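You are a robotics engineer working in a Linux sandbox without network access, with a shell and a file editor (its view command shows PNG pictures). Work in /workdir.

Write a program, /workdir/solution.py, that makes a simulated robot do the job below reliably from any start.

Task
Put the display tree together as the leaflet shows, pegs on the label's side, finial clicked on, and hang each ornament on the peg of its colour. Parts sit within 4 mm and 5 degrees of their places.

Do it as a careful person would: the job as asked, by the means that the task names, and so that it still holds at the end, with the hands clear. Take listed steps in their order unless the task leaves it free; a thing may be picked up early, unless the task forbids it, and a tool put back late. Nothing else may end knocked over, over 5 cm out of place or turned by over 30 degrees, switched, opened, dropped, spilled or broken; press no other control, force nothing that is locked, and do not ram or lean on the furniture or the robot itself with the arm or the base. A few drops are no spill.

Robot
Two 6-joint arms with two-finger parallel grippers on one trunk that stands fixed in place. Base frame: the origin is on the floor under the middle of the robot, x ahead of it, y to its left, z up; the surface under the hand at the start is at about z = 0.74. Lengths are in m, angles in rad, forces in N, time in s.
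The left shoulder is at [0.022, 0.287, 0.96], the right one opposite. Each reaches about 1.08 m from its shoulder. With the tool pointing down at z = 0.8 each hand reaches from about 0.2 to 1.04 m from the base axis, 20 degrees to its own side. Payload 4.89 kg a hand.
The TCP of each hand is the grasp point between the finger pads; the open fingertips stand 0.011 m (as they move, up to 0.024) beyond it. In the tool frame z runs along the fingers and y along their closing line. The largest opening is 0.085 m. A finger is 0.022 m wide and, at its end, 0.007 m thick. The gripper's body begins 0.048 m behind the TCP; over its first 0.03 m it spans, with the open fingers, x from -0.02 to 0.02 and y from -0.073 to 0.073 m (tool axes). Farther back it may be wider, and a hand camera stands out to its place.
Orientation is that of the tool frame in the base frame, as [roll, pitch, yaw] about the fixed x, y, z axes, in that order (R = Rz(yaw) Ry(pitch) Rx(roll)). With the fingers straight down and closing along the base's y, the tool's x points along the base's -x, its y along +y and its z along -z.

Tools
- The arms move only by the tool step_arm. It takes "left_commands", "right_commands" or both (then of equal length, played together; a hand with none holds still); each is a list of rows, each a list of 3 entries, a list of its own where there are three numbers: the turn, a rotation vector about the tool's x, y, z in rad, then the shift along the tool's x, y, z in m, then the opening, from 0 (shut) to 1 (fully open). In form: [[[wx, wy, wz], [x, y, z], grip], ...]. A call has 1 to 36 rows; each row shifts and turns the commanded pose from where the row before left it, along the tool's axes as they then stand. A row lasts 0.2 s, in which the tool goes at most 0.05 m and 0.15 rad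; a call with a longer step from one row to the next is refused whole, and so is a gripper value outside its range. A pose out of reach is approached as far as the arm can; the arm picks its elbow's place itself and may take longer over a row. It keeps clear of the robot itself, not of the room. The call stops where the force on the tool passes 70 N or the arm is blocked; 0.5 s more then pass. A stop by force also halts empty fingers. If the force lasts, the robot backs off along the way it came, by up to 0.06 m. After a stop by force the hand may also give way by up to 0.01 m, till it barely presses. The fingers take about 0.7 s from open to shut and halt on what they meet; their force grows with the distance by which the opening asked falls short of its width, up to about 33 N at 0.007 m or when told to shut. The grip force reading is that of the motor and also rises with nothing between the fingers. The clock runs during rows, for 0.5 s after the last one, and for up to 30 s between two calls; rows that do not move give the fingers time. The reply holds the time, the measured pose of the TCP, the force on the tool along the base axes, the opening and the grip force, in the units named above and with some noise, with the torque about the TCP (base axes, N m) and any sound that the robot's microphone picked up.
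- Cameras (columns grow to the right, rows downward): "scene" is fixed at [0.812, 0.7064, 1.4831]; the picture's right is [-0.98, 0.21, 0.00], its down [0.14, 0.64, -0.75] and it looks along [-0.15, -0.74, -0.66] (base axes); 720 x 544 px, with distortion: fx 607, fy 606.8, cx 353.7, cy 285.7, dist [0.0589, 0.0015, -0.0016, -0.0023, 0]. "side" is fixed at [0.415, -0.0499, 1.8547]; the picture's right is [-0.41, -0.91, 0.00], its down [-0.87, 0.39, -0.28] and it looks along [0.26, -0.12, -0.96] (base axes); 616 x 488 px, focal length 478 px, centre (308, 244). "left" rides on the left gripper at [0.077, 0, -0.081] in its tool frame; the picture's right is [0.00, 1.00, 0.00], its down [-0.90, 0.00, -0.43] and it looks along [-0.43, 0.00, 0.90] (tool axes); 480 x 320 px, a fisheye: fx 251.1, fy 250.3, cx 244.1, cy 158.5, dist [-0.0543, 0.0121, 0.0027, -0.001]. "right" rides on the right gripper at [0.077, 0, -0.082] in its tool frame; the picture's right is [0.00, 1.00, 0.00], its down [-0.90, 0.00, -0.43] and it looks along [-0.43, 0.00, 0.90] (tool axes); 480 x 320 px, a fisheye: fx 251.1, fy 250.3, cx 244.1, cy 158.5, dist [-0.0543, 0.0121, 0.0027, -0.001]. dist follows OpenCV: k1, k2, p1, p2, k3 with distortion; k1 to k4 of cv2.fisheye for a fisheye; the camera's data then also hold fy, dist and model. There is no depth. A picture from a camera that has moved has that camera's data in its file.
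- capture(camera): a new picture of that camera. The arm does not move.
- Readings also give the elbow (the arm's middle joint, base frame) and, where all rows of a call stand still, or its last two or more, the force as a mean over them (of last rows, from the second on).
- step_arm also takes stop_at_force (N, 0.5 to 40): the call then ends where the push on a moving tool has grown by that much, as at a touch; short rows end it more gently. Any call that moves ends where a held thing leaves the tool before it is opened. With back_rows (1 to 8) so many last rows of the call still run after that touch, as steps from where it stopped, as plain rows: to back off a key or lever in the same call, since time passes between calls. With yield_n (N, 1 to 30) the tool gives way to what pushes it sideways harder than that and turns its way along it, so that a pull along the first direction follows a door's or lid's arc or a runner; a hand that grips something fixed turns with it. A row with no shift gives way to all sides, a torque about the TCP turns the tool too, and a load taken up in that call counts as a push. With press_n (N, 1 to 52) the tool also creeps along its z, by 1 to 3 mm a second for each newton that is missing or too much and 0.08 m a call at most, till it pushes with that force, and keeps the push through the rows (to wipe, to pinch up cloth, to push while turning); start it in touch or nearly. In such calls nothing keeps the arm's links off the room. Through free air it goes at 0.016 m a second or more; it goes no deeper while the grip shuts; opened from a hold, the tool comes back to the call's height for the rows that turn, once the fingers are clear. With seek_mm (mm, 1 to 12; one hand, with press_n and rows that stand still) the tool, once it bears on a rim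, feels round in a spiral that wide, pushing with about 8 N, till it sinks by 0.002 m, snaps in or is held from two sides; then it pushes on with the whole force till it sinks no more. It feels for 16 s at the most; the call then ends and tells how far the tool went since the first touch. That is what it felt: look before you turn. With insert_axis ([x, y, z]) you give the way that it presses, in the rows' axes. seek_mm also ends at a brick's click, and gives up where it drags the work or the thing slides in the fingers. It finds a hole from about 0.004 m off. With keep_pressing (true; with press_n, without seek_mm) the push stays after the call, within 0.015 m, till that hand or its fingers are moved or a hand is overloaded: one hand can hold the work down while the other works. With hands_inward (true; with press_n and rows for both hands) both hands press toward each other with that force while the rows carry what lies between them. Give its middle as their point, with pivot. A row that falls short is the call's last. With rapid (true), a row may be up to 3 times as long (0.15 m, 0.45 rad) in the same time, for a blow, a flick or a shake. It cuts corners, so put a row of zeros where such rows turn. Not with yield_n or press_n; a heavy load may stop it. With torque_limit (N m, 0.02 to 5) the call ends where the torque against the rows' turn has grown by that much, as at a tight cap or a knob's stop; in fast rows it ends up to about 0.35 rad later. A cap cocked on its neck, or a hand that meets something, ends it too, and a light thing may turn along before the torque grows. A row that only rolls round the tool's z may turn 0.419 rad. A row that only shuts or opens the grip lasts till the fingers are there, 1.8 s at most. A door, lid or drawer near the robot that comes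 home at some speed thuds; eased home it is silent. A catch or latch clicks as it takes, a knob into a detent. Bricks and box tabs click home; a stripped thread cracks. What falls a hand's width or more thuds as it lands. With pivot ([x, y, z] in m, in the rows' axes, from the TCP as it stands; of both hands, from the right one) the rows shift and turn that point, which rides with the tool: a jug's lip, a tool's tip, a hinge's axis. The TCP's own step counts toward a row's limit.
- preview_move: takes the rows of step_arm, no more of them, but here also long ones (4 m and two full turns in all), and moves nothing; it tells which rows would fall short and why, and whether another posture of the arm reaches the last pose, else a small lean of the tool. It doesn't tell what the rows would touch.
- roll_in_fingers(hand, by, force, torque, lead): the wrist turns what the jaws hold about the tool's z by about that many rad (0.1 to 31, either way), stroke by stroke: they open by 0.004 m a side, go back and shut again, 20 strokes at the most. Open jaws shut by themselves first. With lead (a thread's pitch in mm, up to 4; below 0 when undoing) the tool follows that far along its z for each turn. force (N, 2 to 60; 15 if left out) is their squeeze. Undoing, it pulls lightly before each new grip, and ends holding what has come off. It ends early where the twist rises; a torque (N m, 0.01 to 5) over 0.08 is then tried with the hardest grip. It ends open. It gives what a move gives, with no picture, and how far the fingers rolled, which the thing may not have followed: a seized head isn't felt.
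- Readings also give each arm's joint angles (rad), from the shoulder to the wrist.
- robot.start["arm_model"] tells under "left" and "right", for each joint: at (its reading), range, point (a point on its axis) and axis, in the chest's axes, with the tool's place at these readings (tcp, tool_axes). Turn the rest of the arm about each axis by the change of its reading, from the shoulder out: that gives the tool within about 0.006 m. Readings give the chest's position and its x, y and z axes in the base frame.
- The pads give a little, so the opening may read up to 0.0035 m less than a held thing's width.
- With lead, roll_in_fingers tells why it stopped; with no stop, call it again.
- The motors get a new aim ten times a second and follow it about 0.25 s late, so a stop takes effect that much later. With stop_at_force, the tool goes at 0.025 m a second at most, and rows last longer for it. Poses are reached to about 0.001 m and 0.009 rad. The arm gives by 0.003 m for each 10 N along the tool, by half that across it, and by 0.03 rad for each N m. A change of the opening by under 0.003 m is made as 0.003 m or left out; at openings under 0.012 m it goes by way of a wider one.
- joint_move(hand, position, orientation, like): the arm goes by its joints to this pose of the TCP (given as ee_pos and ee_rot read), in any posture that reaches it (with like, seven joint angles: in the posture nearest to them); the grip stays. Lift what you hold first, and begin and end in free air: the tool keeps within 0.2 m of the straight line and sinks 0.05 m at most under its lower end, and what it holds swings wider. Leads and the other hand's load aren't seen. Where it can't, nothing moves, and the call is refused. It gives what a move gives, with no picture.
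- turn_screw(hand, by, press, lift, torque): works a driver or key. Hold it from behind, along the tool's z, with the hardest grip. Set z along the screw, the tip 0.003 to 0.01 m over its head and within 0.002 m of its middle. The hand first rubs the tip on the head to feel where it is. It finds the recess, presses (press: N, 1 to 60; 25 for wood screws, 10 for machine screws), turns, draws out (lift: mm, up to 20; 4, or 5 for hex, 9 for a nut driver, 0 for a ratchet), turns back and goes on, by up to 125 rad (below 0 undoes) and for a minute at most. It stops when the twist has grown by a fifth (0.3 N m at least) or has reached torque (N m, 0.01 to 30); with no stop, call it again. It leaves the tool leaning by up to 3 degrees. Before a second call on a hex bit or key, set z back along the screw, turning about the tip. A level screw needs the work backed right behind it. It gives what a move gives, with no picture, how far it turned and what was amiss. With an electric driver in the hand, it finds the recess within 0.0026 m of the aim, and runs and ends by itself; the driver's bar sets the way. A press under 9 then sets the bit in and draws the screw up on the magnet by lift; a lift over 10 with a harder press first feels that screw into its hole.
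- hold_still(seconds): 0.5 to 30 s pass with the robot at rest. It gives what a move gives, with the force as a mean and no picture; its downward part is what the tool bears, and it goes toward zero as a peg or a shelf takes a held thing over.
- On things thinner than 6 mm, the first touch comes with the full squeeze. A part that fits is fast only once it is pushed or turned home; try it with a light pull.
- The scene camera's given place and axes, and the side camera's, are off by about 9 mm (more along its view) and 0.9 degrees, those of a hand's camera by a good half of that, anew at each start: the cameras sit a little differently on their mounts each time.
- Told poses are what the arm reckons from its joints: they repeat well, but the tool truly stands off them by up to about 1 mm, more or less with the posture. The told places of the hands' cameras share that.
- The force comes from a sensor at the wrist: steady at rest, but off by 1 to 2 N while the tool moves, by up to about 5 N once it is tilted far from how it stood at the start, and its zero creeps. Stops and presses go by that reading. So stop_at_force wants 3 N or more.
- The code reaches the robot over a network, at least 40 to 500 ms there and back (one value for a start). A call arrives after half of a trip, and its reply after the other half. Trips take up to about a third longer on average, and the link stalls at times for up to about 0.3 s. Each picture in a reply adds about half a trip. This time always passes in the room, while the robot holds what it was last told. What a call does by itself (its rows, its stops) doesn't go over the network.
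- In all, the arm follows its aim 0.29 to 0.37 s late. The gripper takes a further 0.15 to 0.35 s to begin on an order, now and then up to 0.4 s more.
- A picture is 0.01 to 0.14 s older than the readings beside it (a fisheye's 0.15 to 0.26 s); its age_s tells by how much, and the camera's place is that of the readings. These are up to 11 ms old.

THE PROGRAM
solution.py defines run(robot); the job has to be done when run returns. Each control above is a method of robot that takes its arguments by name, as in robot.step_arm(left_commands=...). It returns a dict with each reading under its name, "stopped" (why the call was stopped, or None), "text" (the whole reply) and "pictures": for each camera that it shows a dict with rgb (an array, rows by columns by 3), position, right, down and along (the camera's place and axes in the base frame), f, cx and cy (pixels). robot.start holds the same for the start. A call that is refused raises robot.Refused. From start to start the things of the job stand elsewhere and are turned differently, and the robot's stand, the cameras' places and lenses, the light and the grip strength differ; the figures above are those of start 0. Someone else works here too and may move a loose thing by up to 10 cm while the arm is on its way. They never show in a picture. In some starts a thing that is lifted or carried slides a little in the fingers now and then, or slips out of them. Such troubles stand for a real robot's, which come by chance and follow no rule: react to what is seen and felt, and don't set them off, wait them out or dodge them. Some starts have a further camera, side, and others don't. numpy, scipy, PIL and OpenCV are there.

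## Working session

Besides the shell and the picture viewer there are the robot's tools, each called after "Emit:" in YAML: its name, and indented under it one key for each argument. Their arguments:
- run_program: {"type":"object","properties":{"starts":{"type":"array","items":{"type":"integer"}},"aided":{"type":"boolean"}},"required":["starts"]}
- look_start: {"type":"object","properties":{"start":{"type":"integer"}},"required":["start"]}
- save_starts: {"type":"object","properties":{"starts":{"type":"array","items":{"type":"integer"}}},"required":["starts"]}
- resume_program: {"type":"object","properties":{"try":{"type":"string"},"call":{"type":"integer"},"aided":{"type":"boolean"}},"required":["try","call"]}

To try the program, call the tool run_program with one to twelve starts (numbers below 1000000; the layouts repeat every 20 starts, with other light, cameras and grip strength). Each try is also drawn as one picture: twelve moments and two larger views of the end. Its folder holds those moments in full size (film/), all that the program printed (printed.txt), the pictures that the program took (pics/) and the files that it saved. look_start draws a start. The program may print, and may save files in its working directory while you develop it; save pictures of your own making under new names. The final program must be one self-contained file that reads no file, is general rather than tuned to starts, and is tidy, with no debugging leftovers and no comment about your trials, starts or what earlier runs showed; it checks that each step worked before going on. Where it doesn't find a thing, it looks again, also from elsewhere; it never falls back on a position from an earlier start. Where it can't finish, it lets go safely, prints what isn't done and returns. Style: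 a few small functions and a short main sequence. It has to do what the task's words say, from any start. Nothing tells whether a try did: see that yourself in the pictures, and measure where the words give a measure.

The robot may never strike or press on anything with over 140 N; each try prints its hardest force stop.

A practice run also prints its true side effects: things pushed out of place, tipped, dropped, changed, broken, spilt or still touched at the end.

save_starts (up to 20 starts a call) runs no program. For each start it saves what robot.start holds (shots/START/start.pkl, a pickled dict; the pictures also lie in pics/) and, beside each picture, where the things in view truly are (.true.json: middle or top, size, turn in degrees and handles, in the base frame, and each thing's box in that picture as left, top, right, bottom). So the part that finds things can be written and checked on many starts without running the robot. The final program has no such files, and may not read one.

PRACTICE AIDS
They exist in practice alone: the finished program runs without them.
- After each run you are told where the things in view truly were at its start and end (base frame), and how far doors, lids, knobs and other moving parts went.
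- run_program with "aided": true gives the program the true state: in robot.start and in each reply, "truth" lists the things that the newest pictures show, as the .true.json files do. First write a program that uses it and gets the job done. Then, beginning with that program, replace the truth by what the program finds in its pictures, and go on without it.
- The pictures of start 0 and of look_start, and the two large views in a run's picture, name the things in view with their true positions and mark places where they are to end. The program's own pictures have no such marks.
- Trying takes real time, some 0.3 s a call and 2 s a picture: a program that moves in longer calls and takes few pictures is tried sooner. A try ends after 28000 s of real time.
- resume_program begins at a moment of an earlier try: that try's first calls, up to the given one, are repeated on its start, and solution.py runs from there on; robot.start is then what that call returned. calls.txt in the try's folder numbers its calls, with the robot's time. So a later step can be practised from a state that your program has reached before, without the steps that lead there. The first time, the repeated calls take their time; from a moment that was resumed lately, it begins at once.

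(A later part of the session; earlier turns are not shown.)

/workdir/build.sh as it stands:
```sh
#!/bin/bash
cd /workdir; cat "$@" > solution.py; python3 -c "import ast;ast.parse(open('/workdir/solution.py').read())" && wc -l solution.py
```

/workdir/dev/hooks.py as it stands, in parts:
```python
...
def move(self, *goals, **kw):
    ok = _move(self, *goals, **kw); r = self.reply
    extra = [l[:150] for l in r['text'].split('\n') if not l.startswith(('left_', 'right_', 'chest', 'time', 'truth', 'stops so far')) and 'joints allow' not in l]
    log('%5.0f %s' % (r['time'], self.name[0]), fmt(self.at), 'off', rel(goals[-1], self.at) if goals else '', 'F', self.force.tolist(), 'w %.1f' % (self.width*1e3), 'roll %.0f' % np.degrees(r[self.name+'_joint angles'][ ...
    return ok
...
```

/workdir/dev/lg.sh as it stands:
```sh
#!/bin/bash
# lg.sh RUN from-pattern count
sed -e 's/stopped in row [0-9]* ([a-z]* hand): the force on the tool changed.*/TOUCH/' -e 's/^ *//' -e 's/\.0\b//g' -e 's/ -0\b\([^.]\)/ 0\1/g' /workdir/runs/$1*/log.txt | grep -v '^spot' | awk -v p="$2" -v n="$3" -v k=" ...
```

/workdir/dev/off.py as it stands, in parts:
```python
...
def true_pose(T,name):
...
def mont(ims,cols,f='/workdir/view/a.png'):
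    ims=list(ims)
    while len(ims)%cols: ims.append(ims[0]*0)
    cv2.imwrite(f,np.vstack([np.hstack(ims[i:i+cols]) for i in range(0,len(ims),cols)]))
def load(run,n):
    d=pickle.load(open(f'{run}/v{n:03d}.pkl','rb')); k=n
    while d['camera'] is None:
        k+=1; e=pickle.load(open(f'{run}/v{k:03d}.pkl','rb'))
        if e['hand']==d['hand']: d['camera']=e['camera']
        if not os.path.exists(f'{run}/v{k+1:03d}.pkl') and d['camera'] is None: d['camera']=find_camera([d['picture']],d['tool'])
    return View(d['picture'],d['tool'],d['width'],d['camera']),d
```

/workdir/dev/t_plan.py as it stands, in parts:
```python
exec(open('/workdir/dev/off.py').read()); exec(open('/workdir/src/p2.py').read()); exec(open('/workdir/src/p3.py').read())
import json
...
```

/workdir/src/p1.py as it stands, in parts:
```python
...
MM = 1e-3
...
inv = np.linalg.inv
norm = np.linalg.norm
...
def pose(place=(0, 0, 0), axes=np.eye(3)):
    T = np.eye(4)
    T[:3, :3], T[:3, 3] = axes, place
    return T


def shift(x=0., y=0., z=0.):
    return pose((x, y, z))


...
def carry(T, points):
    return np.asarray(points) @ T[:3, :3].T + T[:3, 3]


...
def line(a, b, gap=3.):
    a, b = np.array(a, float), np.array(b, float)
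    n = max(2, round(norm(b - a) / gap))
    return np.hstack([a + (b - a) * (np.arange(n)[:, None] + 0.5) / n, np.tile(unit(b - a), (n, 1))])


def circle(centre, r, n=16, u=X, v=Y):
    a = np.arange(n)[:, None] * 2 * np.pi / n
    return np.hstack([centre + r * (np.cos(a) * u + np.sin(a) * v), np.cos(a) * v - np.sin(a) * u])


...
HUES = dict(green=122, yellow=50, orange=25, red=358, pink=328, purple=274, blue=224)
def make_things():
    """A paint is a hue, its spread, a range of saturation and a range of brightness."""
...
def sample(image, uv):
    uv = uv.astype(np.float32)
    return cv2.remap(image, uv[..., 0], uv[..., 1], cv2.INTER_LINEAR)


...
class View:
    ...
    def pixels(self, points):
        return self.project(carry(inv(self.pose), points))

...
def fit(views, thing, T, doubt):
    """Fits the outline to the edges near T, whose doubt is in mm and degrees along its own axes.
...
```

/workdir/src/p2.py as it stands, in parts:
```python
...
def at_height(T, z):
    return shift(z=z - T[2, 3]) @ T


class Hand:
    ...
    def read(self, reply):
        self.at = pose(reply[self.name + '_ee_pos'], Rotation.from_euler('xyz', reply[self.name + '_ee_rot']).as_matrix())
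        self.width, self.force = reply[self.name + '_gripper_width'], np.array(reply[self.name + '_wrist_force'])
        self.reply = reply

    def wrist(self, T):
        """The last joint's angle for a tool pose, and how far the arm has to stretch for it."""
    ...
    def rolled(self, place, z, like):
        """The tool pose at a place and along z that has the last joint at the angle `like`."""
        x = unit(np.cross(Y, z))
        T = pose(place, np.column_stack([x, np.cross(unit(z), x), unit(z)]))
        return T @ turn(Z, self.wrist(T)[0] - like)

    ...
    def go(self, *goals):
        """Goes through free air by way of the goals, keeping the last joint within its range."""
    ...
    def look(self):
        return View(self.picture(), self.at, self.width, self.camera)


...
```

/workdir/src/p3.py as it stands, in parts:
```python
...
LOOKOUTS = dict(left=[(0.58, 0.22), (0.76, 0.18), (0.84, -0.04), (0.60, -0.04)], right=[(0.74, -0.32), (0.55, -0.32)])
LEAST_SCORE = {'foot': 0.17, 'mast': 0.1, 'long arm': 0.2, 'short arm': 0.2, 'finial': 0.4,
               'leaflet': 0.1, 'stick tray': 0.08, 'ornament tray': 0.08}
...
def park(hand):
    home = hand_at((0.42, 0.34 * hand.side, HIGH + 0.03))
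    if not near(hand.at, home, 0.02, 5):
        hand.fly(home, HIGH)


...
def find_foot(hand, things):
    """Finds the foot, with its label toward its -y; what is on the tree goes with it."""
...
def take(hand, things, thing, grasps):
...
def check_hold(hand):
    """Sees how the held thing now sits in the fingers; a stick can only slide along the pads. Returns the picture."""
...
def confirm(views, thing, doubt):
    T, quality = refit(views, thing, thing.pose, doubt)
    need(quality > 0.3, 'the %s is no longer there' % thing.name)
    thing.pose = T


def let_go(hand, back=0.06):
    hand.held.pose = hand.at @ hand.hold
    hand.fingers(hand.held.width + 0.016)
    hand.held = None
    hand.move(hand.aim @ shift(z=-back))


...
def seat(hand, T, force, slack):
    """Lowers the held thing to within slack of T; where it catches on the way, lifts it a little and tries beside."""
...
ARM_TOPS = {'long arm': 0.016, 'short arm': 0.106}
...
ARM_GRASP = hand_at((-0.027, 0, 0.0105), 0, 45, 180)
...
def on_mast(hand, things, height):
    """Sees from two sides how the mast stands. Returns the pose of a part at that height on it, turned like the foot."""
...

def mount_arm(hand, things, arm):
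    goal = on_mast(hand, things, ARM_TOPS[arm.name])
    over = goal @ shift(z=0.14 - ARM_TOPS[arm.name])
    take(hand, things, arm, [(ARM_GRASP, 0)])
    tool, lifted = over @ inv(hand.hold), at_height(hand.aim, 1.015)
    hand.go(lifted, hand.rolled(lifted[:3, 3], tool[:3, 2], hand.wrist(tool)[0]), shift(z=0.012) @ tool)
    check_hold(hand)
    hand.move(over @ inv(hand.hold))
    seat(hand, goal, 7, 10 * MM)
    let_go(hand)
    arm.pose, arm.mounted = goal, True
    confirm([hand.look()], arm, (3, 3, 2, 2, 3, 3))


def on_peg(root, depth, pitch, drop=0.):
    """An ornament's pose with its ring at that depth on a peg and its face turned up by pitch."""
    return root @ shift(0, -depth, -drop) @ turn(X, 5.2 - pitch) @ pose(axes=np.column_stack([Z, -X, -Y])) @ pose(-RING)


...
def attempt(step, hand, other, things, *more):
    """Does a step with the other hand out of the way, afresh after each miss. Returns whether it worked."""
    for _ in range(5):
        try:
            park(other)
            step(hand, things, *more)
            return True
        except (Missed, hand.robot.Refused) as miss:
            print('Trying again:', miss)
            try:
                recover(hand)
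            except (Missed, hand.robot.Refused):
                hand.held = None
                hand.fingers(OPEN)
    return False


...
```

```bash
cd /workdir; python3 - <<'E'
p=open('src/p3.py').read()
def sub(a,b):
    global p
    assert p.count(a)==1,(p.count(a),a)
    p=p.replace(a,b)
old=p[p.index('def mount_arm'):p.index('def on_peg')]
sub(old,'''def mount_arm(hand, things, arm):
    if not arm.mounted:
        goal = on_mast(hand, things, ARM_TOPS[arm.name])
        over = goal @ shift(z=0.14 - ARM_TOPS[arm.name])
        take(hand, things, arm, [(ARM_GRASP, 0)])
        tool, lifted = over @ inv(hand.hold), at_height(hand.aim, 1.015)
        hand.go(lifted, hand.rolled(lifted[:3, 3], tool[:3, 2], hand.wrist(tool)[0]), shift(z=0.012) @ tool)
        check_hold(hand)
        hand.move(over @ inv(hand.hold))
        seat(hand, goal, 7, 10 * MM)
        let_go(hand)
        arm.pose, arm.mounted = goal, True
    confirm([hand.look()], arm, (3, 3, 2, 2, 3, 3))


''')
sub('''    for _ in range(5):
        try:
            park(other)
''','''    for tries in range(6):
        try:
            park(other)
            if tries == 3 and things['mast'].mounted:
                find_foot(hand, things)
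''')
sub("'foot': 0.17","'foot': 0.14")
open('src/p3.py','w').write(p)
E
./build.sh src/p1.py src/p2.py src/p3.py dev/hooks.py; rm -rf runs/016* runs/018* runs/019* runs/013* runs/014* runs/015*
```

```text
1044 solution.py
```

Emit:
run_program:
  starts: [23,24,25,26,27,28]
  aided: true

```text
start 23: the program ran to its end; ended at 933 s after 574 calls; force stops 0; side effects: none; picture: runs/021_start23/film.png
truly, at the start (base frame, m): tree foot middle [0.866, -0.091, 0.755], turned 81.0 degrees; stepped mast middle [0.75, 0.254, 0.755], turned -90.0 degrees; red ornament middle [0.574, -0.377, 0.749], turned -90.0 degrees; orange ornament middle [0.807, -0.403, 0.744], turned 161.0 degrees; yellow ornament middle [0.574, -0.297, 0.749], turned -86.0 degrees; green ornament middle [0.679, -0.247, 0.749], turned 97.0 degrees; long peg arm middle [0.666, 0.225, 0.753], turned -90.0 degrees; blue ornament middle [0.574, -0.218, 0.749], turned -91.0 degrees; purple ornament middle [0.574, -0.457, 0.749], turned -86.0 degrees; pink ornament middle [0.695, -0.448, 0.749], turned -178.0 degrees; short peg arm middle [0.592, 0.225, 0.753], turned -90.0 degrees; gold finial middle [0.731, -0.062, 0.756], turned -27.0 degrees; stick tray middle [0.67, 0.225, 0.744], turned -90.0 degrees; ornament tray middle [0.626, -0.338, 0.744], turned -90.0 degrees; yellow fabric paint middle [0.66, 0.45, 0.779], turned -60.0 degrees
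truly, at the end (base frame, m): tree foot middle [0.866, -0.091, 0.755], turned 81.0 degrees; stepped mast middle [0.755, 0.234, 0.755], turned -90.0 degrees; red ornament middle [0.574, -0.377, 0.749], turned -90.0 degrees; orange ornament middle [0.807, -0.403, 0.744], turned 161.0 degrees; yellow ornament middle [0.574, -0.297, 0.749], turned -86.0 degrees; green ornament middle [0.679, -0.247, 0.749], turned 97.0 degrees; long peg arm middle [0.666, 0.225, 0.753], turned -90.0 degrees; blue ornament middle [0.574, -0.218, 0.749], turned -91.0 degrees; purple ornament middle [0.574, -0.457, 0.749], turned -86.0 degrees; pink ornament middle [0.695, -0.448, 0.749], turned -178.0 degrees; short peg arm middle [0.592, 0.225, 0.753], turned -90.0 degrees; gold finial middle [0.74, 0.11, 0.761], turned -26.0 degrees; ornament tray middle [0.626, -0.338, 0.744], turned -90.0 degrees; yellow fabric paint middle [0.66, 0.45, 0.779], turned -60.0 degrees; fabric paint caddy middle [0.575, 0.52, 0.753], turned -90.0 degrees; pink fabric paint middle [0.66, 0.515, 0.779], turned -75.0 degrees
Trying again: the mast does not go home
Trying again: the mast does not go home
Trying again: the mast does not go home
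Trying again: the mast does not go home
Trying again: the mast does not go home
Trying again: the mast does not go home
Not on the tree: mast, long arm, short arm, green, yellow, orange, red, pink, purple, blue, finial

start 24: the program ran to its end; ended at 871 s after 351 calls; force stops 0; side effects: none; picture: runs/021_start24/film.png
truly, at the start (base frame, m): tree foot middle [0.868, -0.104, 0.755], turned -91.0 degrees; stepped mast middle [0.804, 0.197, 0.755], turned -89.0 degrees; red ornament middle [0.653, -0.443, 0.749], turned -87.0 degrees; orange ornament middle [0.756, -0.512, 0.749], turned 178.0 degrees; yellow ornament middle [0.649, -0.362, 0.749], turned -83.0 degrees; green ornament middle [0.736, -0.287, 0.749], turned 40.0 degrees; long peg arm middle [0.721, 0.167, 0.753], turned -89.0 degrees; blue ornament middle [0.645, -0.283, 0.749], turned -88.0 degrees; purple ornament middle [0.657, -0.522, 0.749], turned -83.0 degrees; pink ornament middle [0.844, -0.471, 0.748], turned 120.0 degrees; short peg arm middle [0.647, 0.167, 0.753], turned -89.0 degrees; gold finial middle [0.758, -0.044, 0.756], turned 166.0 degrees; ornament tray middle [0.703, -0.4, 0.744], turned -87.0 degrees; stick tray middle [0.724, 0.168, 0.744], turned -89.0 degrees
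truly, at the end (base frame, m): tree foot middle [0.783, -0.086, 0.755], turned 2.0 degrees; stepped mast middle [0.782, -0.087, 0.86], turned -178.0 degrees; red ornament middle [0.654, -0.119, 0.834], turned 12.0 degrees; orange ornament middle [0.74, -0.109, 0.834], turned 21.0 degrees; yellow ornament middle [0.826, -0.114, 0.834], turned 2.0 degrees; green ornament middle [0.912, -0.109, 0.834], turned 2.0 degrees; long peg arm middle [0.783, -0.102, 0.861], turned 2.0 degrees; blue ornament middle [0.696, -0.117, 0.922], turned -11.0 degrees; purple ornament middle [0.783, -0.113, 0.924], turned 6.0 degrees; pink ornament middle [0.843, -0.471, 0.748], turned 120.0 degrees; short peg arm middle [0.782, -0.102, 0.951], turned 0.0 degrees; gold finial middle [0.782, -0.087, 0.975], turned 168.0 degrees; fabric paint caddy middle [0.625, 0.47, 0.753], turned -90.0 degrees; yellow fabric paint middle [0.71, 0.4, 0.779], turned -60.0 degrees; pink fabric paint middle [0.71, 0.465, 0.779], turned -75.0 degrees; ornament tray middle [0.703, -0.4, 0.744], turned -87.0 degrees
Trying again: the right hand did not get through
Trying again: the right hand did not get through
Trying again: the right hand did not get through
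Trying again: the right hand did not get through
Trying again: the right hand did not get through
Trying again: the right hand did not get through
Not on the tree: pink

start 25: the program ran to its end; ended at 200 s after 117 calls; force stops 0; side effects: none; picture: runs/021_start25/film.png
truly, at the start (base frame, m): tree foot middle [0.935, -0.055, 0.755], turned -97.0 degrees; stepped mast middle [0.805, 0.188, 0.755], turned -89.0 degrees; red ornament middle [0.663, -0.415, 0.749], turned -90.0 degrees; orange ornament middle [0.752, -0.343, 0.749], turned 66.0 degrees; yellow ornament middle [0.663, -0.334, 0.749], turned -86.0 degrees; green ornament middle [0.858, -0.457, 0.744], turned -168.0 degrees; long peg arm middle [0.722, 0.159, 0.753], turned -89.0 degrees; blue ornament middle [0.663, -0.255, 0.749], turned -91.0 degrees; purple ornament middle [0.663, -0.494, 0.749], turned -86.0 degrees; pink ornament middle [0.852, -0.278, 0.748], turned 118.0 degrees; short peg arm middle [0.648, 0.158, 0.753], turned -89.0 degrees; gold finial middle [0.775, -0.124, 0.756], turned -179.0 degrees; ornament tray middle [0.715, -0.375, 0.744], turned -90.0 degrees; stick tray middle [0.726, 0.159, 0.744], turned -89.0 degrees
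truly, at the end (base frame, m): tree foot middle [0.935, -0.055, 0.755], turned -97.0 degrees; stepped mast middle [0.805, 0.188, 0.755], turned -89.0 degrees; red ornament middle [0.663, -0.415, 0.749], turned -90.0 degrees; orange ornament middle [0.752, -0.343, 0.749], turned 66.0 degrees; yellow ornament middle [0.663, -0.334, 0.749], turned -86.0 degrees; green ornament middle [0.858, -0.457, 0.744], turned -168.0 degrees; long peg arm middle [0.722, 0.159, 0.753], turned -89.0 degrees; blue ornament middle [0.663, -0.255, 0.749], turned -91.0 degrees; purple ornament middle [0.663, -0.494, 0.749], turned -86.0 degrees; pink ornament middle [0.852, -0.278, 0.748], turned 118.0 degrees; short peg arm middle [0.648, 0.158, 0.753], turned -89.0 degrees; gold finial middle [0.775, -0.124, 0.756], turned -179.0 degrees; fabric paint caddy middle [0.625, 0.47, 0.753], turned -90.0 degrees; yellow fabric paint middle [0.71, 0.4, 0.779], turned -60.0 degrees; pink fabric paint middle [0.71, 0.465, 0.779], turned -75.0 degrees; ornament tray middle [0.715, -0.375, 0.744], turned -90.0 degrees
Trying again: the pink is not to be seen
Trying again: the pink is not to be seen
Trying again: the pink is not to be seen
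Trying again: the pink is not to be seen
Trying again: the pink is not to be seen
Trying again: the pink is not to be seen
Not on the tree: mast, long arm, short arm, green, yellow, orange, red, pink, purple, blue, finial

start 26: the program ran to its end; ended at 227 s after 100 calls; force stops 0; side effects: tree foot on the floor; tree mast on the floor; picture: runs/021_start26/film.png
truly, at the start (base frame, m): tree foot middle [0.915, -0.1, 0.755], turned -90.0 degrees; stepped mast middle [0.85, 0.203, 0.755], turned -90.0 degrees; red ornament middle [0.722, -0.425, 0.749], turned -87.0 degrees; orange ornament middle [0.844, -0.41, 0.749], turned 101.0 degrees; yellow ornament middle [0.718, -0.344, 0.749], turned -83.0 degrees; green ornament middle [0.909, -0.279, 0.744], turned -32.0 degrees; long peg arm middle [0.767, 0.175, 0.753], turned -90.0 degrees; blue ornament middle [0.714, -0.265, 0.749], turned -88.0 degrees; purple ornament middle [0.726, -0.504, 0.749], turned -83.0 degrees; pink ornament middle [0.819, -0.504, 0.749], turned 65.0 degrees; short peg arm middle [0.693, 0.175, 0.753], turned -90.0 degrees; gold finial middle [0.811, -0.189, 0.756], turned 65.0 degrees; ornament tray middle [0.772, -0.382, 0.744], turned -87.0 degrees; stick tray middle [0.77, 0.175, 0.744], turned -90.0 degrees
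truly, at the end (base frame, m): tree foot middle [0.268, -0.045, 0.048], turned -159.0 degrees; stepped mast middle [0.336, 0.138, 0.01], turned 151.0 degrees; red ornament middle [0.722, -0.425, 0.749], turned -87.0 degrees; orange ornament middle [0.844, -0.41, 0.749], turned 101.0 degrees; yellow ornament middle [0.718, -0.344, 0.749], turned -83.0 degrees; green ornament middle [0.909, -0.279, 0.744], turned -32.0 degrees; long peg arm middle [0.767, 0.175, 0.753], turned -90.0 degrees; blue ornament middle [0.714, -0.265, 0.749], turned -88.0 degrees; purple ornament middle [0.726, -0.504, 0.749], turned -83.0 degrees; pink ornament middle [0.819, -0.504, 0.749], turned 65.0 degrees; short peg arm middle [0.693, 0.175, 0.753], turned -90.0 degrees; gold finial middle [0.834, 0.058, 0.761], turned 50.0 degrees; fabric paint caddy middle [0.675, 0.47, 0.753], turned -90.0 degrees
Trying again: the left hand did not get through
Trying again: the left hand did not get through
Trying again: the left hand did not get through
Trying again: the left hand did not get through
Trying again: the left hand did not get through
Trying again: the left hand did not get through
Not on the tree: long arm, short arm, green, yellow, orange, red, pink, purple, blue, finial

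start 27: the program ran to its end; ended at 1050 s after 366 calls; force stops 0; side effects: none; picture: runs/021_start27/film.png
truly, at the start (base frame, m): tree foot middle [0.817, -0.075, 0.755], turned 0.0 degrees; stepped mast middle [0.7, 0.204, 0.755], turned -90.0 degrees; red ornament middle [0.555, -0.438, 0.749], turned -88.0 degrees; orange ornament middle [0.766, -0.26, 0.744], turned -106.0 degrees; yellow ornament middle [0.552, -0.358, 0.749], turned -84.0 degrees; green ornament middle [0.766, -0.384, 0.744], turned -45.0 degrees; long peg arm middle [0.616, 0.175, 0.753], turned -90.0 degrees; blue ornament middle [0.549, -0.278, 0.749], turned -89.0 degrees; purple ornament middle [0.558, -0.517, 0.749], turned -84.0 degrees; pink ornament middle [0.66, -0.359, 0.749], turned -4.0 degrees; short peg arm middle [0.542, 0.175, 0.753], turned -90.0 degrees; gold finial middle [0.667, -0.03, 0.756], turned 120.0 degrees; ornament tray middle [0.606, -0.396, 0.744], turned -88.0 degrees; stick tray middle [0.62, 0.175, 0.744], turned -90.0 degrees; yellow fabric paint middle [0.61, 0.4, 0.779], turned -60.0 degrees; leaflet middle [0.987, -0.394, 0.873], turned -81.0 degrees
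truly, at the end (base frame, m): tree foot middle [0.661, -0.081, 0.755], turned 0.0 degrees; stepped mast middle [0.661, -0.081, 0.86], turned 178.0 degrees; red ornament middle [0.532, -0.104, 0.834], turned 7.0 degrees; orange ornament middle [0.766, -0.26, 0.744], turned -106.0 degrees; yellow ornament middle [0.704, -0.108, 0.834], turned 4.0 degrees; green ornament middle [0.766, -0.384, 0.744], turned -45.0 degrees; long peg arm middle [0.661, -0.096, 0.861], turned -2.0 degrees; blue ornament middle [0.575, -0.11, 0.923], turned -14.0 degrees; purple ornament middle [0.661, -0.105, 0.923], turned 5.0 degrees; pink ornament middle [0.748, -0.106, 0.923], turned 10.0 degrees; short peg arm middle [0.661, -0.096, 0.951], turned 0.0 degrees; gold finial middle [0.661, -0.081, 0.975], turned 119.0 degrees; yellow fabric paint middle [0.61, 0.4, 0.779], turned -60.0 degrees; fabric paint caddy middle [0.525, 0.47, 0.753], turned -90.0 degrees; pink fabric paint middle [0.61, 0.465, 0.779], turned -75.0 degrees; ornament tray middle [0.606, -0.396, 0.744], turned -88.0 degrees
Trying again: the green is no longer there
Trying again: the green is no longer there
Trying again: the green is no longer there
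Trying again: the green is no longer there
Trying again: the green is no longer there
Trying again: the green is no longer there
Trying again: the orange is no longer there
Trying again: the orange is no longer there
Trying again: the orange is no longer there
Trying again: the orange is no longer there
Trying again: the orange is no longer there
Trying again: the orange is no longer there
Not on the tree: green, orange

start 28: the program ran to its end; ended at 782 s after 311 calls; force stops 0; side effects: none; picture: runs/021_start28/film.png
truly, at the start (base frame, m): tree foot middle [0.784, -0.123, 0.755], turned 2.0 degrees; stepped mast middle [0.668, 0.167, 0.755], turned -90.0 degrees; red ornament middle [0.56, -0.43, 0.749], turned -96.0 degrees; orange ornament middle [0.642, -0.467, 0.749], turned 91.0 degrees; yellow ornament middle [0.568, -0.35, 0.749], turned -92.0 degrees; green ornament middle [0.668, -0.321, 0.749], turned -98.0 degrees; long peg arm middle [0.585, 0.139, 0.753], turned -90.0 degrees; blue ornament middle [0.576, -0.271, 0.749], turned -97.0 degrees; purple ornament middle [0.552, -0.509, 0.749], turned -92.0 degrees; pink ornament middle [0.744, -0.47, 0.748], turned 114.0 degrees; short peg arm middle [0.511, 0.14, 0.753], turned -90.0 degrees; gold finial middle [0.668, 0.009, 0.761], turned 90.0 degrees; stick tray middle [0.588, 0.139, 0.744], turned -90.0 degrees; ornament tray middle [0.616, -0.395, 0.744], turned -96.0 degrees; yellow fabric paint middle [0.61, 0.4, 0.779], turned -60.0 degrees
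truly, at the end (base frame, m): tree foot middle [0.759, -0.114, 0.755], turned 3.0 degrees; stepped mast middle [0.759, -0.114, 0.86], turned -177.0 degrees; red ornament middle [0.632, -0.148, 0.834], turned 11.0 degrees; orange ornament middle [0.717, -0.145, 0.834], turned 4.0 degrees; yellow ornament middle [0.803, -0.138, 0.834], turned 7.0 degrees; green ornament middle [0.889, -0.135, 0.834], turned 3.0 degrees; long peg arm middle [0.76, -0.129, 0.861], turned 3.0 degrees; blue ornament middle [0.675, -0.146, 0.923], turned 9.0 degrees; purple ornament middle [0.761, -0.14, 0.923], turned 9.0 degrees; pink ornament middle [0.846, -0.131, 0.923], turned 22.0 degrees; short peg arm middle [0.76, -0.13, 0.951], turned 3.0 degrees; gold finial middle [0.759, -0.115, 0.976], turned 91.0 degrees; yellow fabric paint middle [0.61, 0.4, 0.779], turned -60.0 degrees; fabric paint caddy middle [0.525, 0.47, 0.753], turned -90.0 degrees; pink fabric paint middle [0.61, 0.465, 0.779], turned -75.0 degrees; ornament tray middle [0.616, -0.395, 0.744], turned -96.0 degrees
The tree is done.
```

```bash
cd /workdir; dev/lg.sh 021_start26 "== move_foot" 34 | cut -c1-230; grep -v '^ ' runs/021_start26/log.txt | tail -4 | cut -c1-300
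```

```text
== move_foot foot
129 l [775.9 -100 1049.8|179.9 20.1 -179.9] off (-0.6 -0.3 0.4|0.1 -0.1 0.1) F [-0.2, -1.2, -1.2] w 35.7 roll 28
fit v17 foot [913 -98.7 769.2|89.8 0 0.1] moved (1.1 -0.3 -0.8|0.1 0 -0.2) q 0.53 TRUE [0.915, -0.1, 0.755] yaw -90 tilt 0 z [0.74, 0.77]
132 l [792.2 -99.4 941|179.9 14.8 -179.9] off (-1.1 -0.3 0.4|0.1 0.2 -0.1) F [-0.8, -1, -0.7] w 35.7 roll 28
fit v18 foot [915.3 -99.3 769.9|-90.7 0 0] moved (0.7 2.3 -0.1|-0 0 -0.5) q 0.55 TRUE [0.915, -0.1, 0.755] yaw -90 tilt 0 z [0.74, 0.77]
label ratio 4.23 [915.3 -99.3 769.9|-90.7 0 0] TRUE [0.915, -0.1, 0.755] yaw -90 tilt 0 z [0.74, 0.77]
137 l [842.3 -98.9 866.4|179.6 45 -179.7] off (-0.3 -0.5 0.4|0 -0.1 -0.2) F [0.6, -2.6, -2.6] w 49.6 roll 22
fit v19 foot [910.9 -100 769.8|-90.4 0 0.1] moved (0.7 -4.4 -0.1|0.1 0 0.3) q 0.47 TRUE [0.915, -0.1, 0.755] yaw -90 tilt 0 z [0.74, 0.77]
143 l [893.2 -98.8 809.9|179.6 45 -179.7] off (0.4 1 -0.5|0.2 0 0) F [-0.7, -2.4, -2.9] w 49.6 roll 21
146 l [893.1 -99 810|179.8 45 -179.6] off  F [-0.2, -3.7, -2.1] w 20.1 roll 21
172 l [577.8 -120.5 812|-139.6 45.2 -177.6] off (-3.3 -4.7 3.6|1.3 -0.3 -0.6) F [0, 0.5, -3] w 22 roll 87
173 l [577.6 -120.5 811.8|-139.5 45.4 -177.6] off (-1.2 0.1 -1.4|-0 -0.2 -0.1) F [-0.5, 0.8, 1] w 22 roll 87
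174 l [577.6 -120.8 811.5|-139.7 45.6 -177.8] off (-0.8 -0.2 -1.3|-0.1 -0.4 0.1) F [-3.9, 2.5, 5.4] w 22 roll 87
175 l [577.4 -121 811|-139.7 45.7 -177.9] off (-0.3 -0.2 -1.1|-0.2 -0.5 0.1) F [-4, 3, 7.2] w 22 roll 87
177 l [577.4 -120.8 810.5|-139.7 45.6 -177.7] off (-0 0 -0.7|-0 -0.4 0.1) F [-3.9, 1.1, 6.8] w 22 roll 87
180 l [577.7 -120.7 810.2|-139.7 45.3 -177.6] off  F [0.9, -1.2, -3] w 50.5 roll 87
181 l [542.7 -147.7 850.1|-138.8 44.9 -177.1] off (2.8 -0.5 20.9|-0.1 0.3 -0.6) F [0.7, -1.9, -3.6] w 50.5 roll 92 left hand out of reach, approached as far as the arm can: row 3 (row 3: the arm would meet the 
182 l [542.8 -147.3 850.2|-138.8 44.9 -177.1] off (50 -36.5 199.8|-13.5 -43.9 -37.9) F [0.5, -1.5, -3.3] w 50.5 roll 92 left hand out of reach, approached as far as the arm can: row 1 (row 1: the arm would meet
183 l [542.8 -147.3 850.1|-138.8 44.9 -177.1] off (50 -36.5 199.9|-13.5 -43.9 -37.9) F [0.7, -1.5, -3.4] w 50.5 roll 92 left hand out of reach, approached as far as the arm can: row 1 (row 1: the arm would meet
!! the left hand did not get through
185 l [542.8 -147.3 850.1|-138.8 44.9 -177.1] off  F [0.6, -1.3, -3.2] w 50.5 roll 92
187 l [542.8 -147.3 850.1|-138.8 44.9 -177.1] off  F [0.6, -1.3, -3.4] w 50.5 roll 92
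188 l [542.8 -147.3 850.1|-138.8 44.9 -177.1] off (21.2 1.1 51.2|-0 0 0) F [0.8, -1.6, -3.6] w 50.5 roll 92 left hand out of reach, approached as far as the arm can: row 1 (row 1: the arm would meet the other a
189 l [542.8 -147.3 850.1|-138.8 44.9 -177.1] off (50 -36.5 199.9|-13.5 -43.9 -37.9) F [0.5, -1.4, -3.2] w 50.5 roll 92 left hand out of reach, approached as far as the arm can: row 1 (row 1: the arm would meet
190 l [542.8 -147.3 850.1|-138.8 44.9 -177.1] off (50 -36.5 199.9|-13.5 -43.9 -37.9) F [0.7, -1.4, -3.5] w 50.5 roll 92 left hand out of reach, approached as far as the arm can: row 1 (row 1: the arm would meet
!! the left hand did not get through
192 l [542.8 -147.3 850.1|-138.8 44.9 -177.1] off  F [0.7, -1.4, -3.3] w 50.5 roll 92
194 l [542.8 -147.3 850.1|-138.8 44.9 -177.1] off  F [0.5, -1.4, -3.3] w 50.5 roll 92
195 l [542.8 -147.3 850.1|-138.8 44.9 -177.1] off (21.2 1.1 51.2|-0 0 0) F [0.7, -1.4, -3.3] w 50.5 roll 92 left hand out of reach, approached as far as the arm can: row 1 (row 1: the arm would meet the other a
196 l [542.8 -147.3 850.1|-138.8 44.9 -177.1] off (50 -36.5 199.9|-13.5 -43.9 -37.9) F [0.7, -1.5, -3.5] w 50.5 roll 92 left hand out of reach, approached as far as the arm can: row 1 (row 1: the arm would meet
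197 l [542.8 -147.3 850.1|-138.8 44.9 -177.1] off (50 -36.5 199.9|-13.5 -43.9 -37.9) F [0.6, -1.3, -3.5] w 50.5 roll 92 left hand out of reach, approached as far as the arm can: row 1 (row 1: the arm would meet
!! the left hand did not get through
198 l [542.8 -147.3 850.1|-138.8 44.9 -177.1] off  F [0.6, -1.7, -3.4] w 50.5 roll 92
200 l [542.8 -147.3 850.1|-138.8 44.9 -177.1] off  F [0.7, -1.4, -3.4] w 50.5 roll 92
!! the left hand did not get through
!! the left hand did not get through
!! the left hand did not get through
!! the left hand did not get through
```

View /workdir/runs/021_start26/film.png

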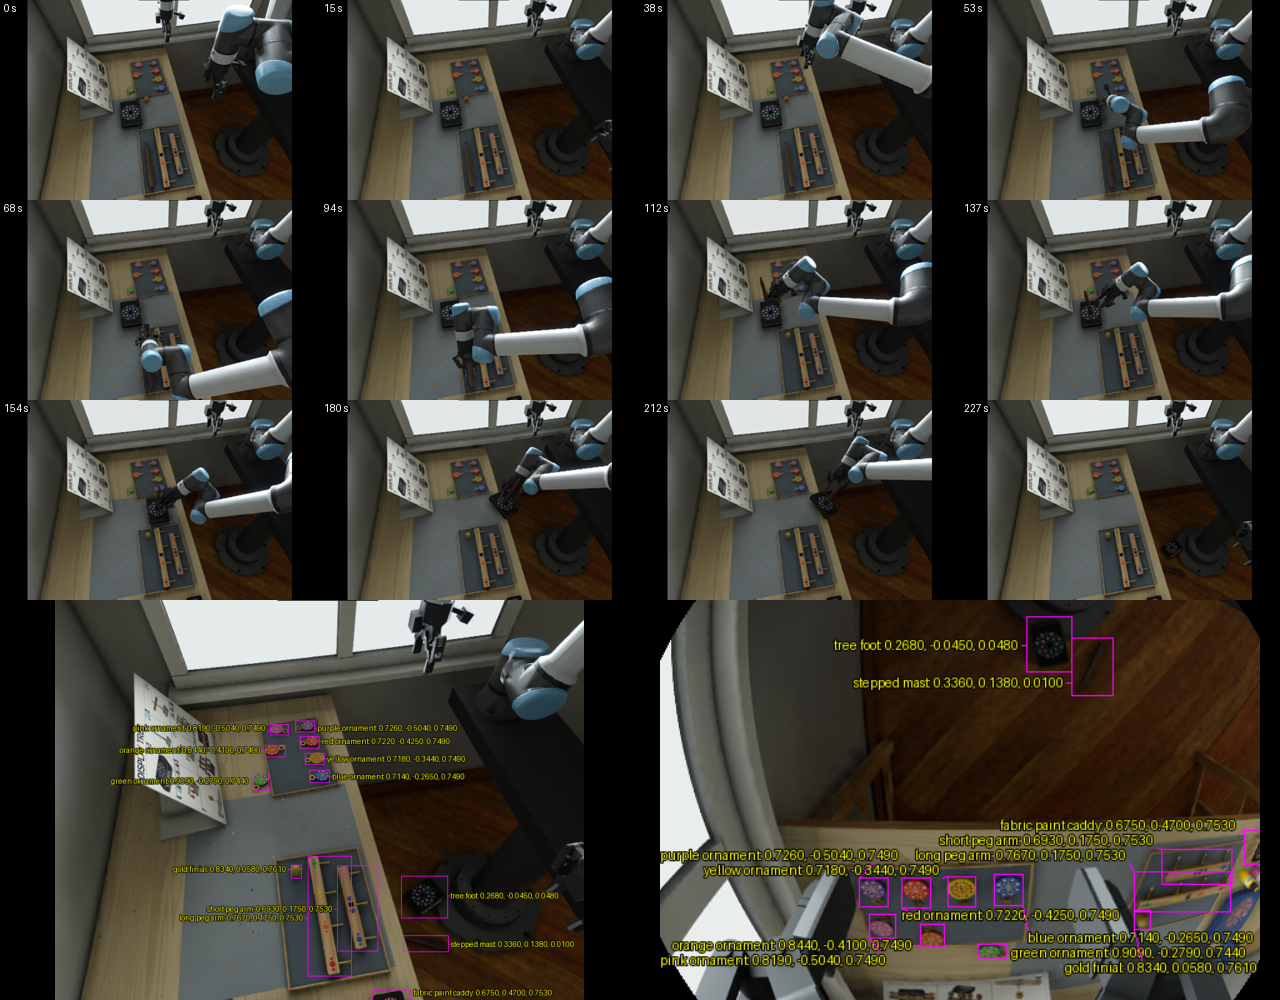

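```bash
cd /workdir; for s in 23 24 25 26 27 28; do echo start $s; grep -m3 -h 'spot.*leaflet\|fit.*leaflet' runs/021_start$s/log.txt | cut -c1-150; done; cat dev/t_plan.py | head -40
```

```text
start 23
      spot v1 leaflet [1022.5 -260.0 740.0|-94.0 0.0 0.0] s 0.17
      spot v2 leaflet [1020.0 -322.5 740.0|-94.0 0.0 0.0] s 0.17
      fit v1 leaflet [1022.7 -260.0 740.1|-93.8 -0.0 -0.0] moved (0.0 0.2 0.1|0.0 -0.0 0.2) q 1.00 
start 24
      spot v1 leaflet [1047.5 -397.5 740.0|-94.0 0.0 0.0] s 0.19
      spot v2 leaflet [1052.5 -400.0 740.0|-92.0 0.0 0.0] s 0.18
      fit v1 leaflet [1047.9 -395.1 740.5|-92.9 0.1 0.0] moved (-2.4 0.2 0.5|-0.0 0.1 1.1) q 1.00 
start 25
      spot v1 leaflet [1022.5 -407.5 740.0|-80.0 0.0 0.0] s 0.17
      spot v2 leaflet [1022.5 -410.0 740.0|-80.0 0.0 0.0] s 0.13
      fit v1 leaflet [1022.2 -403.4 740.5|-79.9 0.0 0.0] moved (-4.0 0.4 0.5|0.0 0.0 0.1) q 1.00 
start 26
      spot v1 leaflet [1040.0 -295.0 740.0|-84.0 0.0 0.0] s 0.23
      spot v2 leaflet [1047.5 -340.0 740.0|-84.0 0.0 0.0] s 0.34
      fit v2 leaflet [1046.6 -339.0 740.2|-83.7 -0.0 0.0] moved (-1.1 -0.8 0.2|0.0 -0.0 0.3) q 0.83 
start 27
      spot v1 leaflet [890.0 -412.5 740.0|-80.0 0.0 0.0] s 0.27
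      spot v2 leaflet [890.0 -410.0 740.0|-80.0 0.0 0.0] s 0.20
      fit v1 leaflet [889.1 -408.4 740.7|-80.4 0.0 -0.0] moved (-4.2 -0.1 0.7|-0.0 0.0 -0.4) q 1.00 
start 28
      spot v1 leaflet [962.5 -355.0 740.0|-90.0 0.0 0.0] s 0.22
      spot v2 leaflet [965.0 -352.5 740.0|-88.0 0.0 0.0] s 0.21
      fit v1 leaflet [962.4 -356.6 740.5|-88.9 -0.1 0.0] moved (1.6 -0.1 0.5|0.0 -0.1 1.1) q 0.87 
exec(open('/workdir/dev/off.py').read()); exec(open('/workdir/src/p2.py').read()); exec(open('/workdir/src/p3.py').read())
import json
from multiprocessing import Pool
def layout(s):
    T={}
    for f in glob.glob(f'/workdir/shots/{s}/pics/*.true.json'):
        d=json.load(open(f)); d=d if isinstance(d,list) else d.get('things',d)
        for t in d: T[t['name']]=t
    T['leaflet']=pickle.load(open(f'/workdir/runs/011_start{20+s}/truth.pkl','rb')).get('leaflet') if s<10 else None
    if T['leaflet'] is None: T['leaflet']=dict(centre=[max(T['tree foot']['centre'][0]+.25,1.02),-.1,.873],yaw=-90)
    th=make_things()
    for k,t in th.items():
        try: t.pose=true_pose(T,k)
        except KeyError: print(s,'no',k)
    return th
class Rb: start={n+k:v for n in('left','right') for k,v in (('_ee_pos',[.5,0,1]),('_ee_rot',[3.14,0,3.14]),('_gripper_width',.085),('_wrist_force',[0,0,0]))}
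def job(s):
    th=layout(s); L,R=Hand(Rb,'left'),Hand(Rb,'right'); R.fence=th['ornament tray'].pose[1,3]-.07; out=[]
    f=th['finial']; tray=th['stick tray'].pose
    if not np.all(np.abs(carry(inv(tray),f.pose[:3,3])[:2])<(.165,.12)):
        G=best_grasp(L,th,f,FINIAL_GRASPS); out.append('fin %.0f'%(room(obstacles(th,f),f.pose@G,.038).min()*1e3)); f.pose=tray@shift(.13,.08,.013)
    im=np.full((600,500,3),255,np.uint8); px=lambda p:(int((p[0]-.45)*700),int((.32-p[1])*700))
    t0=time.time()
    for i in range(6):
        route=foot_route(th); F=th['foot']
        if all(near(F.pose,T,.025,15) for T in route) and abs(heading(F.pose))<9: break
        sock,part=mast_side(L,route); pts=obstacles(th,F,th['mast']); low=pts[pts[:,2]<.78]
        gap=min(norm(np.maximum(np.abs(carry(inv(T),low)[:,:2])-[.085,.06],0),axis=1).min() for T in wobbled(part))
        out.append('%d/%d gap %.0f hand %.0f'%(len(part),len(route),gap*1e3,min(room(pts,T@sock@MAST_GRASP,.02).min() for T in part)*1e3))
        for T in part: cv2.polylines(im,[np.array([px(p) for p in carry(T,np.array([[-85,-60,0],[85,-60,0],[85,60,0],[-85,60,0]])*MM)])],True,(200,160,100+50*i))
        F.pose=part[-1]
    for p in obstacles(th,th['foot']):
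        if p[2]<.78: cv2.circle(im,px(p),1,(0,0,0))
    cv2.putText(im,str(s),(5,30),0,1,(0,0,255),2)
    F=th['foot'].pose; out.append('S %.3f %.3f %.0f (%.1fs)'%(F[0,3],F[1,3],heading(F),time.time()-t0))
    th['mast'].pose=F@UPRIGHT
    for a in PEGS:
        arm=th[a]; arm.pose=F@shift(z=ARM_TOPS[a]+.083)
        for T in (arm.pose@ARM_GRASP,at_height(arm.pose,1.0)@ARM_GRASP):
            if not L.reaches(T): out.append(a+' UNREACH')
```

```bash
cd /workdir; cat > dev/t_edge.py <<'E'
exec(open('/workdir/dev/off.py').read())
ims=[]
for s in (23,24,25,26,27,28):
    run=f'runs/021_start{s}'
    g=np.dstack([*(np.mgrid[:350,:500]*0.002+np.array([.42,-.7])[:,None,None]),np.full((350,500),.74)])
    acc=np.zeros((350,500,3)); w=np.zeros((350,500))+1e-6
    for n in range(1,7):
        if not os.path.exists(f'{run}/v{n:03d}.pkl'): continue
        v,d=load(run,n); uv=v.pixels(g); k=sample(v.clear,uv)*np.exp(-norm(g[...,:2]-v.pose[:2,3],axis=-1)/.03); acc+=sample(v.rgb,uv)*k[...,None]; w+=k
    im=(255*(acc/(w[...,None]-1e-6+1e-20))[...,::-1]**.7).astype(np.uint8).copy()
    for x in np.arange(.5,1.11,.1): cv2.putText(im,'%.1f'%x,(0,int((x-.42)/.002)),0,.4,(0,255,255)); cv2.line(im,(25,int((x-.42)/.002)),(40,int((x-.42)/.002)),(0,255,255))
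    ims.append(im)
mont(ims,3)
E
python3 dev/t_edge.py; dev/lg.sh 021_start25 "== survey" 16 | cut -c1-170; grep -h "spot.*pink" runs/021_start25/log.txt | head -5
```

```text
== survey
3 l [420.2 339.1 1079.2|179.9 -0.2 180] off (-0.2 -0.9 0.8|-0 0.2 0.1) F [0.3, -0.6, 0.2] w 85.1 roll -9
6 r [740.2 -320 1049.8|-180 0 -180] off (-0.2 0 0.2|0 0 -0) F [-1.1, 0.1, -0.3] w 85.1 roll -3
9 r [550 -320.4 1049.8|-180 0 -180] off (0 -0.4 0.2|0 0 -0) F [-0.9, -0.3, -0.4] w 85.1 roll -4
fit v1 ornament tray [707.9 -368.7 747|-90 0 -0.1] moved (-1.3 -2.1 -2|-0.1 0 -0) q 0.43 
fit v1 leaflet [1022.2 -403.4 740.5|-79.9 0 0] moved (-4 0.4 0.5|0 0 0.1) q 1.00 
fit v1 green [853.7 -447.4 752|-78.6 0 0] moved (0.1 1.2 0|-0 0 1.4) q 0.76 
fit v1 yellow [652.8 -334 752.4|1.2 0 0] moved (0.3 -1.5 0.4|0 0 1.2) q 0.70 
fit v1 orange [760.2 -347.6 752.4|152.1 0 0] moved (-0.2 0 0.4|0 0 2.1) q 0.75 
fit v1 red [652.4 -414.3 752.7|0.3 0 -0] moved (-0.1 0.7 0.7|-0 0 0.3) q 0.79 
fit v1 pink [859.6 -273.2 751.7|-150.6 0 -0] moved (0.7 0.4 -0.3|-0 0 -0.6) q 0.70 
14 r [739.7 -320.3 1049.6|-180 0 -180] off (0.3 -0.3 0.4|0 0 -0) F [-1.1, 0.2, -0.2] w 85.1 roll -3
fit v3 pink [859.1 -273.4 751.6|-151 -0.1 0] moved (1.2 0.3 -0.4|-0 -0.1 -1) q 0.65 TRUE [0.852, -0.278, 0.748] yaw 118 tilt 6 z [0.739, 0.757]
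17 r [550.2 -320.5 1049.6|-180 0 -180] off (-0.2 -0.5 0.4|0 0 -0) F [-0.4, -0.1, 0.2] w 85.1 roll -4
22 r [579.9 220.6 1050.4|179.9 0.1 -179.9] off (0.1 0.6 -0.4|0.1 -0.1 0.1) F [-0.9, -0.2, 0.2] w 85.1 roll 42
fit v5 pink [630.3 419.1 751.7|-139.6 0 0] moved (0.3 0.8 -0.3|0 0 0.4) q 0.52 TRUE [0.852, -0.278, 0.748] yaw 118 tilt 6 z [0.739, 0.757]
      spot v1 pink [860.0 -272.5 752.0|-150.0 0.0 0.0] s 0.42
      spot v2 pink [855.0 -275.0 752.0|-150.0 0.0 0.0] s 0.30
      spot v3 pink [860.0 -272.5 752.0|-150.0 0.0 0.0] s 0.45
      spot v4 pink [652.5 -420.0 752.0|10.0 0.0 0.0] s 0.14
      spot v5 pink [630.0 420.0 752.0|-140.0 0.0 0.0] s 0.37
```

View /workdir/view/a.png

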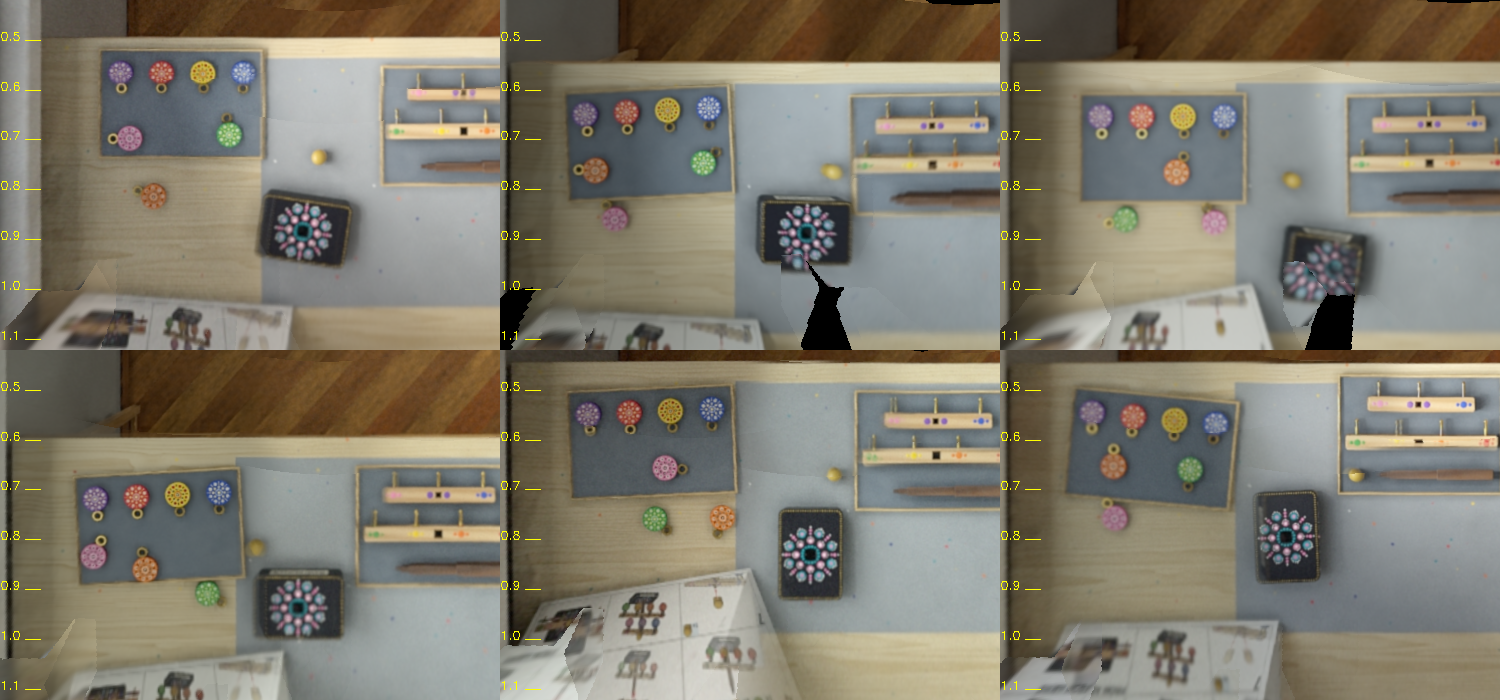

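```bash
cd /workdir; cat dev/t_spot.py | head -12; cat > dev/t_hue.py <<'E'
exec(open('/workdir/dev/off.py').read())
th=make_things()
for run in sorted(glob.glob('runs/02[01]_*')):
    tr={}
    for n in (1,2): tr.update(pickle.load(open(f'{run}/v{n:03d}.pkl','rb'))['truth'])
    v,d=load(run,1); out=''; out2=''
    grey=np.median(v.rgb[v.clear>0],0)
    white=[]; rims=[]
    for name in HUES:
        T=fit([v],th[name],true_pose(tr,name),(3,3,2,.5,.5,4))[0]
        rims.append(sample(v.rgb, v.pixels(carry(T, circle(0 * X, 21.5, 48)[:, :3] * MM))[None]))
    for rim in rims:
        hue, saturation, _ = cv2.cvtColor(rim, cv2.COLOR_RGB2HSV)[0].T
        out+='%4.0f/%.2f'%(np.degrees(np.angle(saturation ** 2 @ np.exp(1j * np.radians(hue))))%360,np.median(saturation))
    print(run[-2:],out,np.round(grey/grey.mean(),2))
print(HUES)
E
python3 dev/t_hue.py
```

```text
exec(open('/workdir/dev/off.py').read())
from multiprocessing import Pool
th=make_things(); cams=pickle.load(open('/workdir/dev/cams.pkl','rb')); names=sys.argv[1:] or list(th)
def job(s):
    d=f'/workdir/runs/011_start{s}'; T=pickle.load(open(d+'/truth.pkl','rb')); out=[]
    for n in 'sl0 sl1 sl2 sl3 sr0 sr1'.split():
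        v=view(f'{d}/{n}.pkl',cams[s,n[1]])
        for k in names:
            t=th[k]
            if (k in HUES or k in('ornament tray','leaflet'))!=(n[1]=='r'): continue
            t0=time.time(); C=shift(*((.745,.05) if n[1]=='l' else (.695,-.35)),TABLE+t.rest); span=.28
            if k=='leaflet': C=shift(.975,-.35,TABLE); span=.17
20  117/0.47  48/0.69  23/0.67   3/0.60 333/0.37 265/0.38 226/0.54 [1.04 1.05 0.91]
21  117/0.42   0/0.00  25/0.63   0/0.00 339/0.35   0/0.00   0/0.00 [1.02 1.06 0.92]
22  111/0.49   0/0.00  23/0.72   0/0.00 341/0.39 278/0.00 228/0.00 [1.11 1.06 0.83]
23  121/0.47  49/0.00  22/0.70   1/0.00 333/0.38 269/0.15 226/0.22 [1.08 1.03 0.89]
24  125/0.47  49/0.68  22/0.67   3/0.64 343/0.37 266/0.39 225/0.59 [1.03 1.02 0.95]
25   99/0.41  49/0.67  23/0.60   5/0.56 344/0.31 270/0.31 225/0.46 [1.03 1.01 0.96]
26  105/0.50  48/0.73  23/0.70   3/0.65 339/0.36 269/0.38 225/0.63 [1.04 1.07 0.89]
27  108/0.53   0/0.00  24/0.75   0/0.00 341/0.39 276/0.00   0/0.00 [1.07 1.05 0.88]
28  117/0.41   0/0.00  21/0.65  37/0.00 342/0.36 275/0.00 228/0.00 [1.08 1.04 0.88]
{'green': 122, 'yellow': 50, 'orange': 25, 'red': 358, 'pink': 328, 'purple': 274, 'blue': 224}
```

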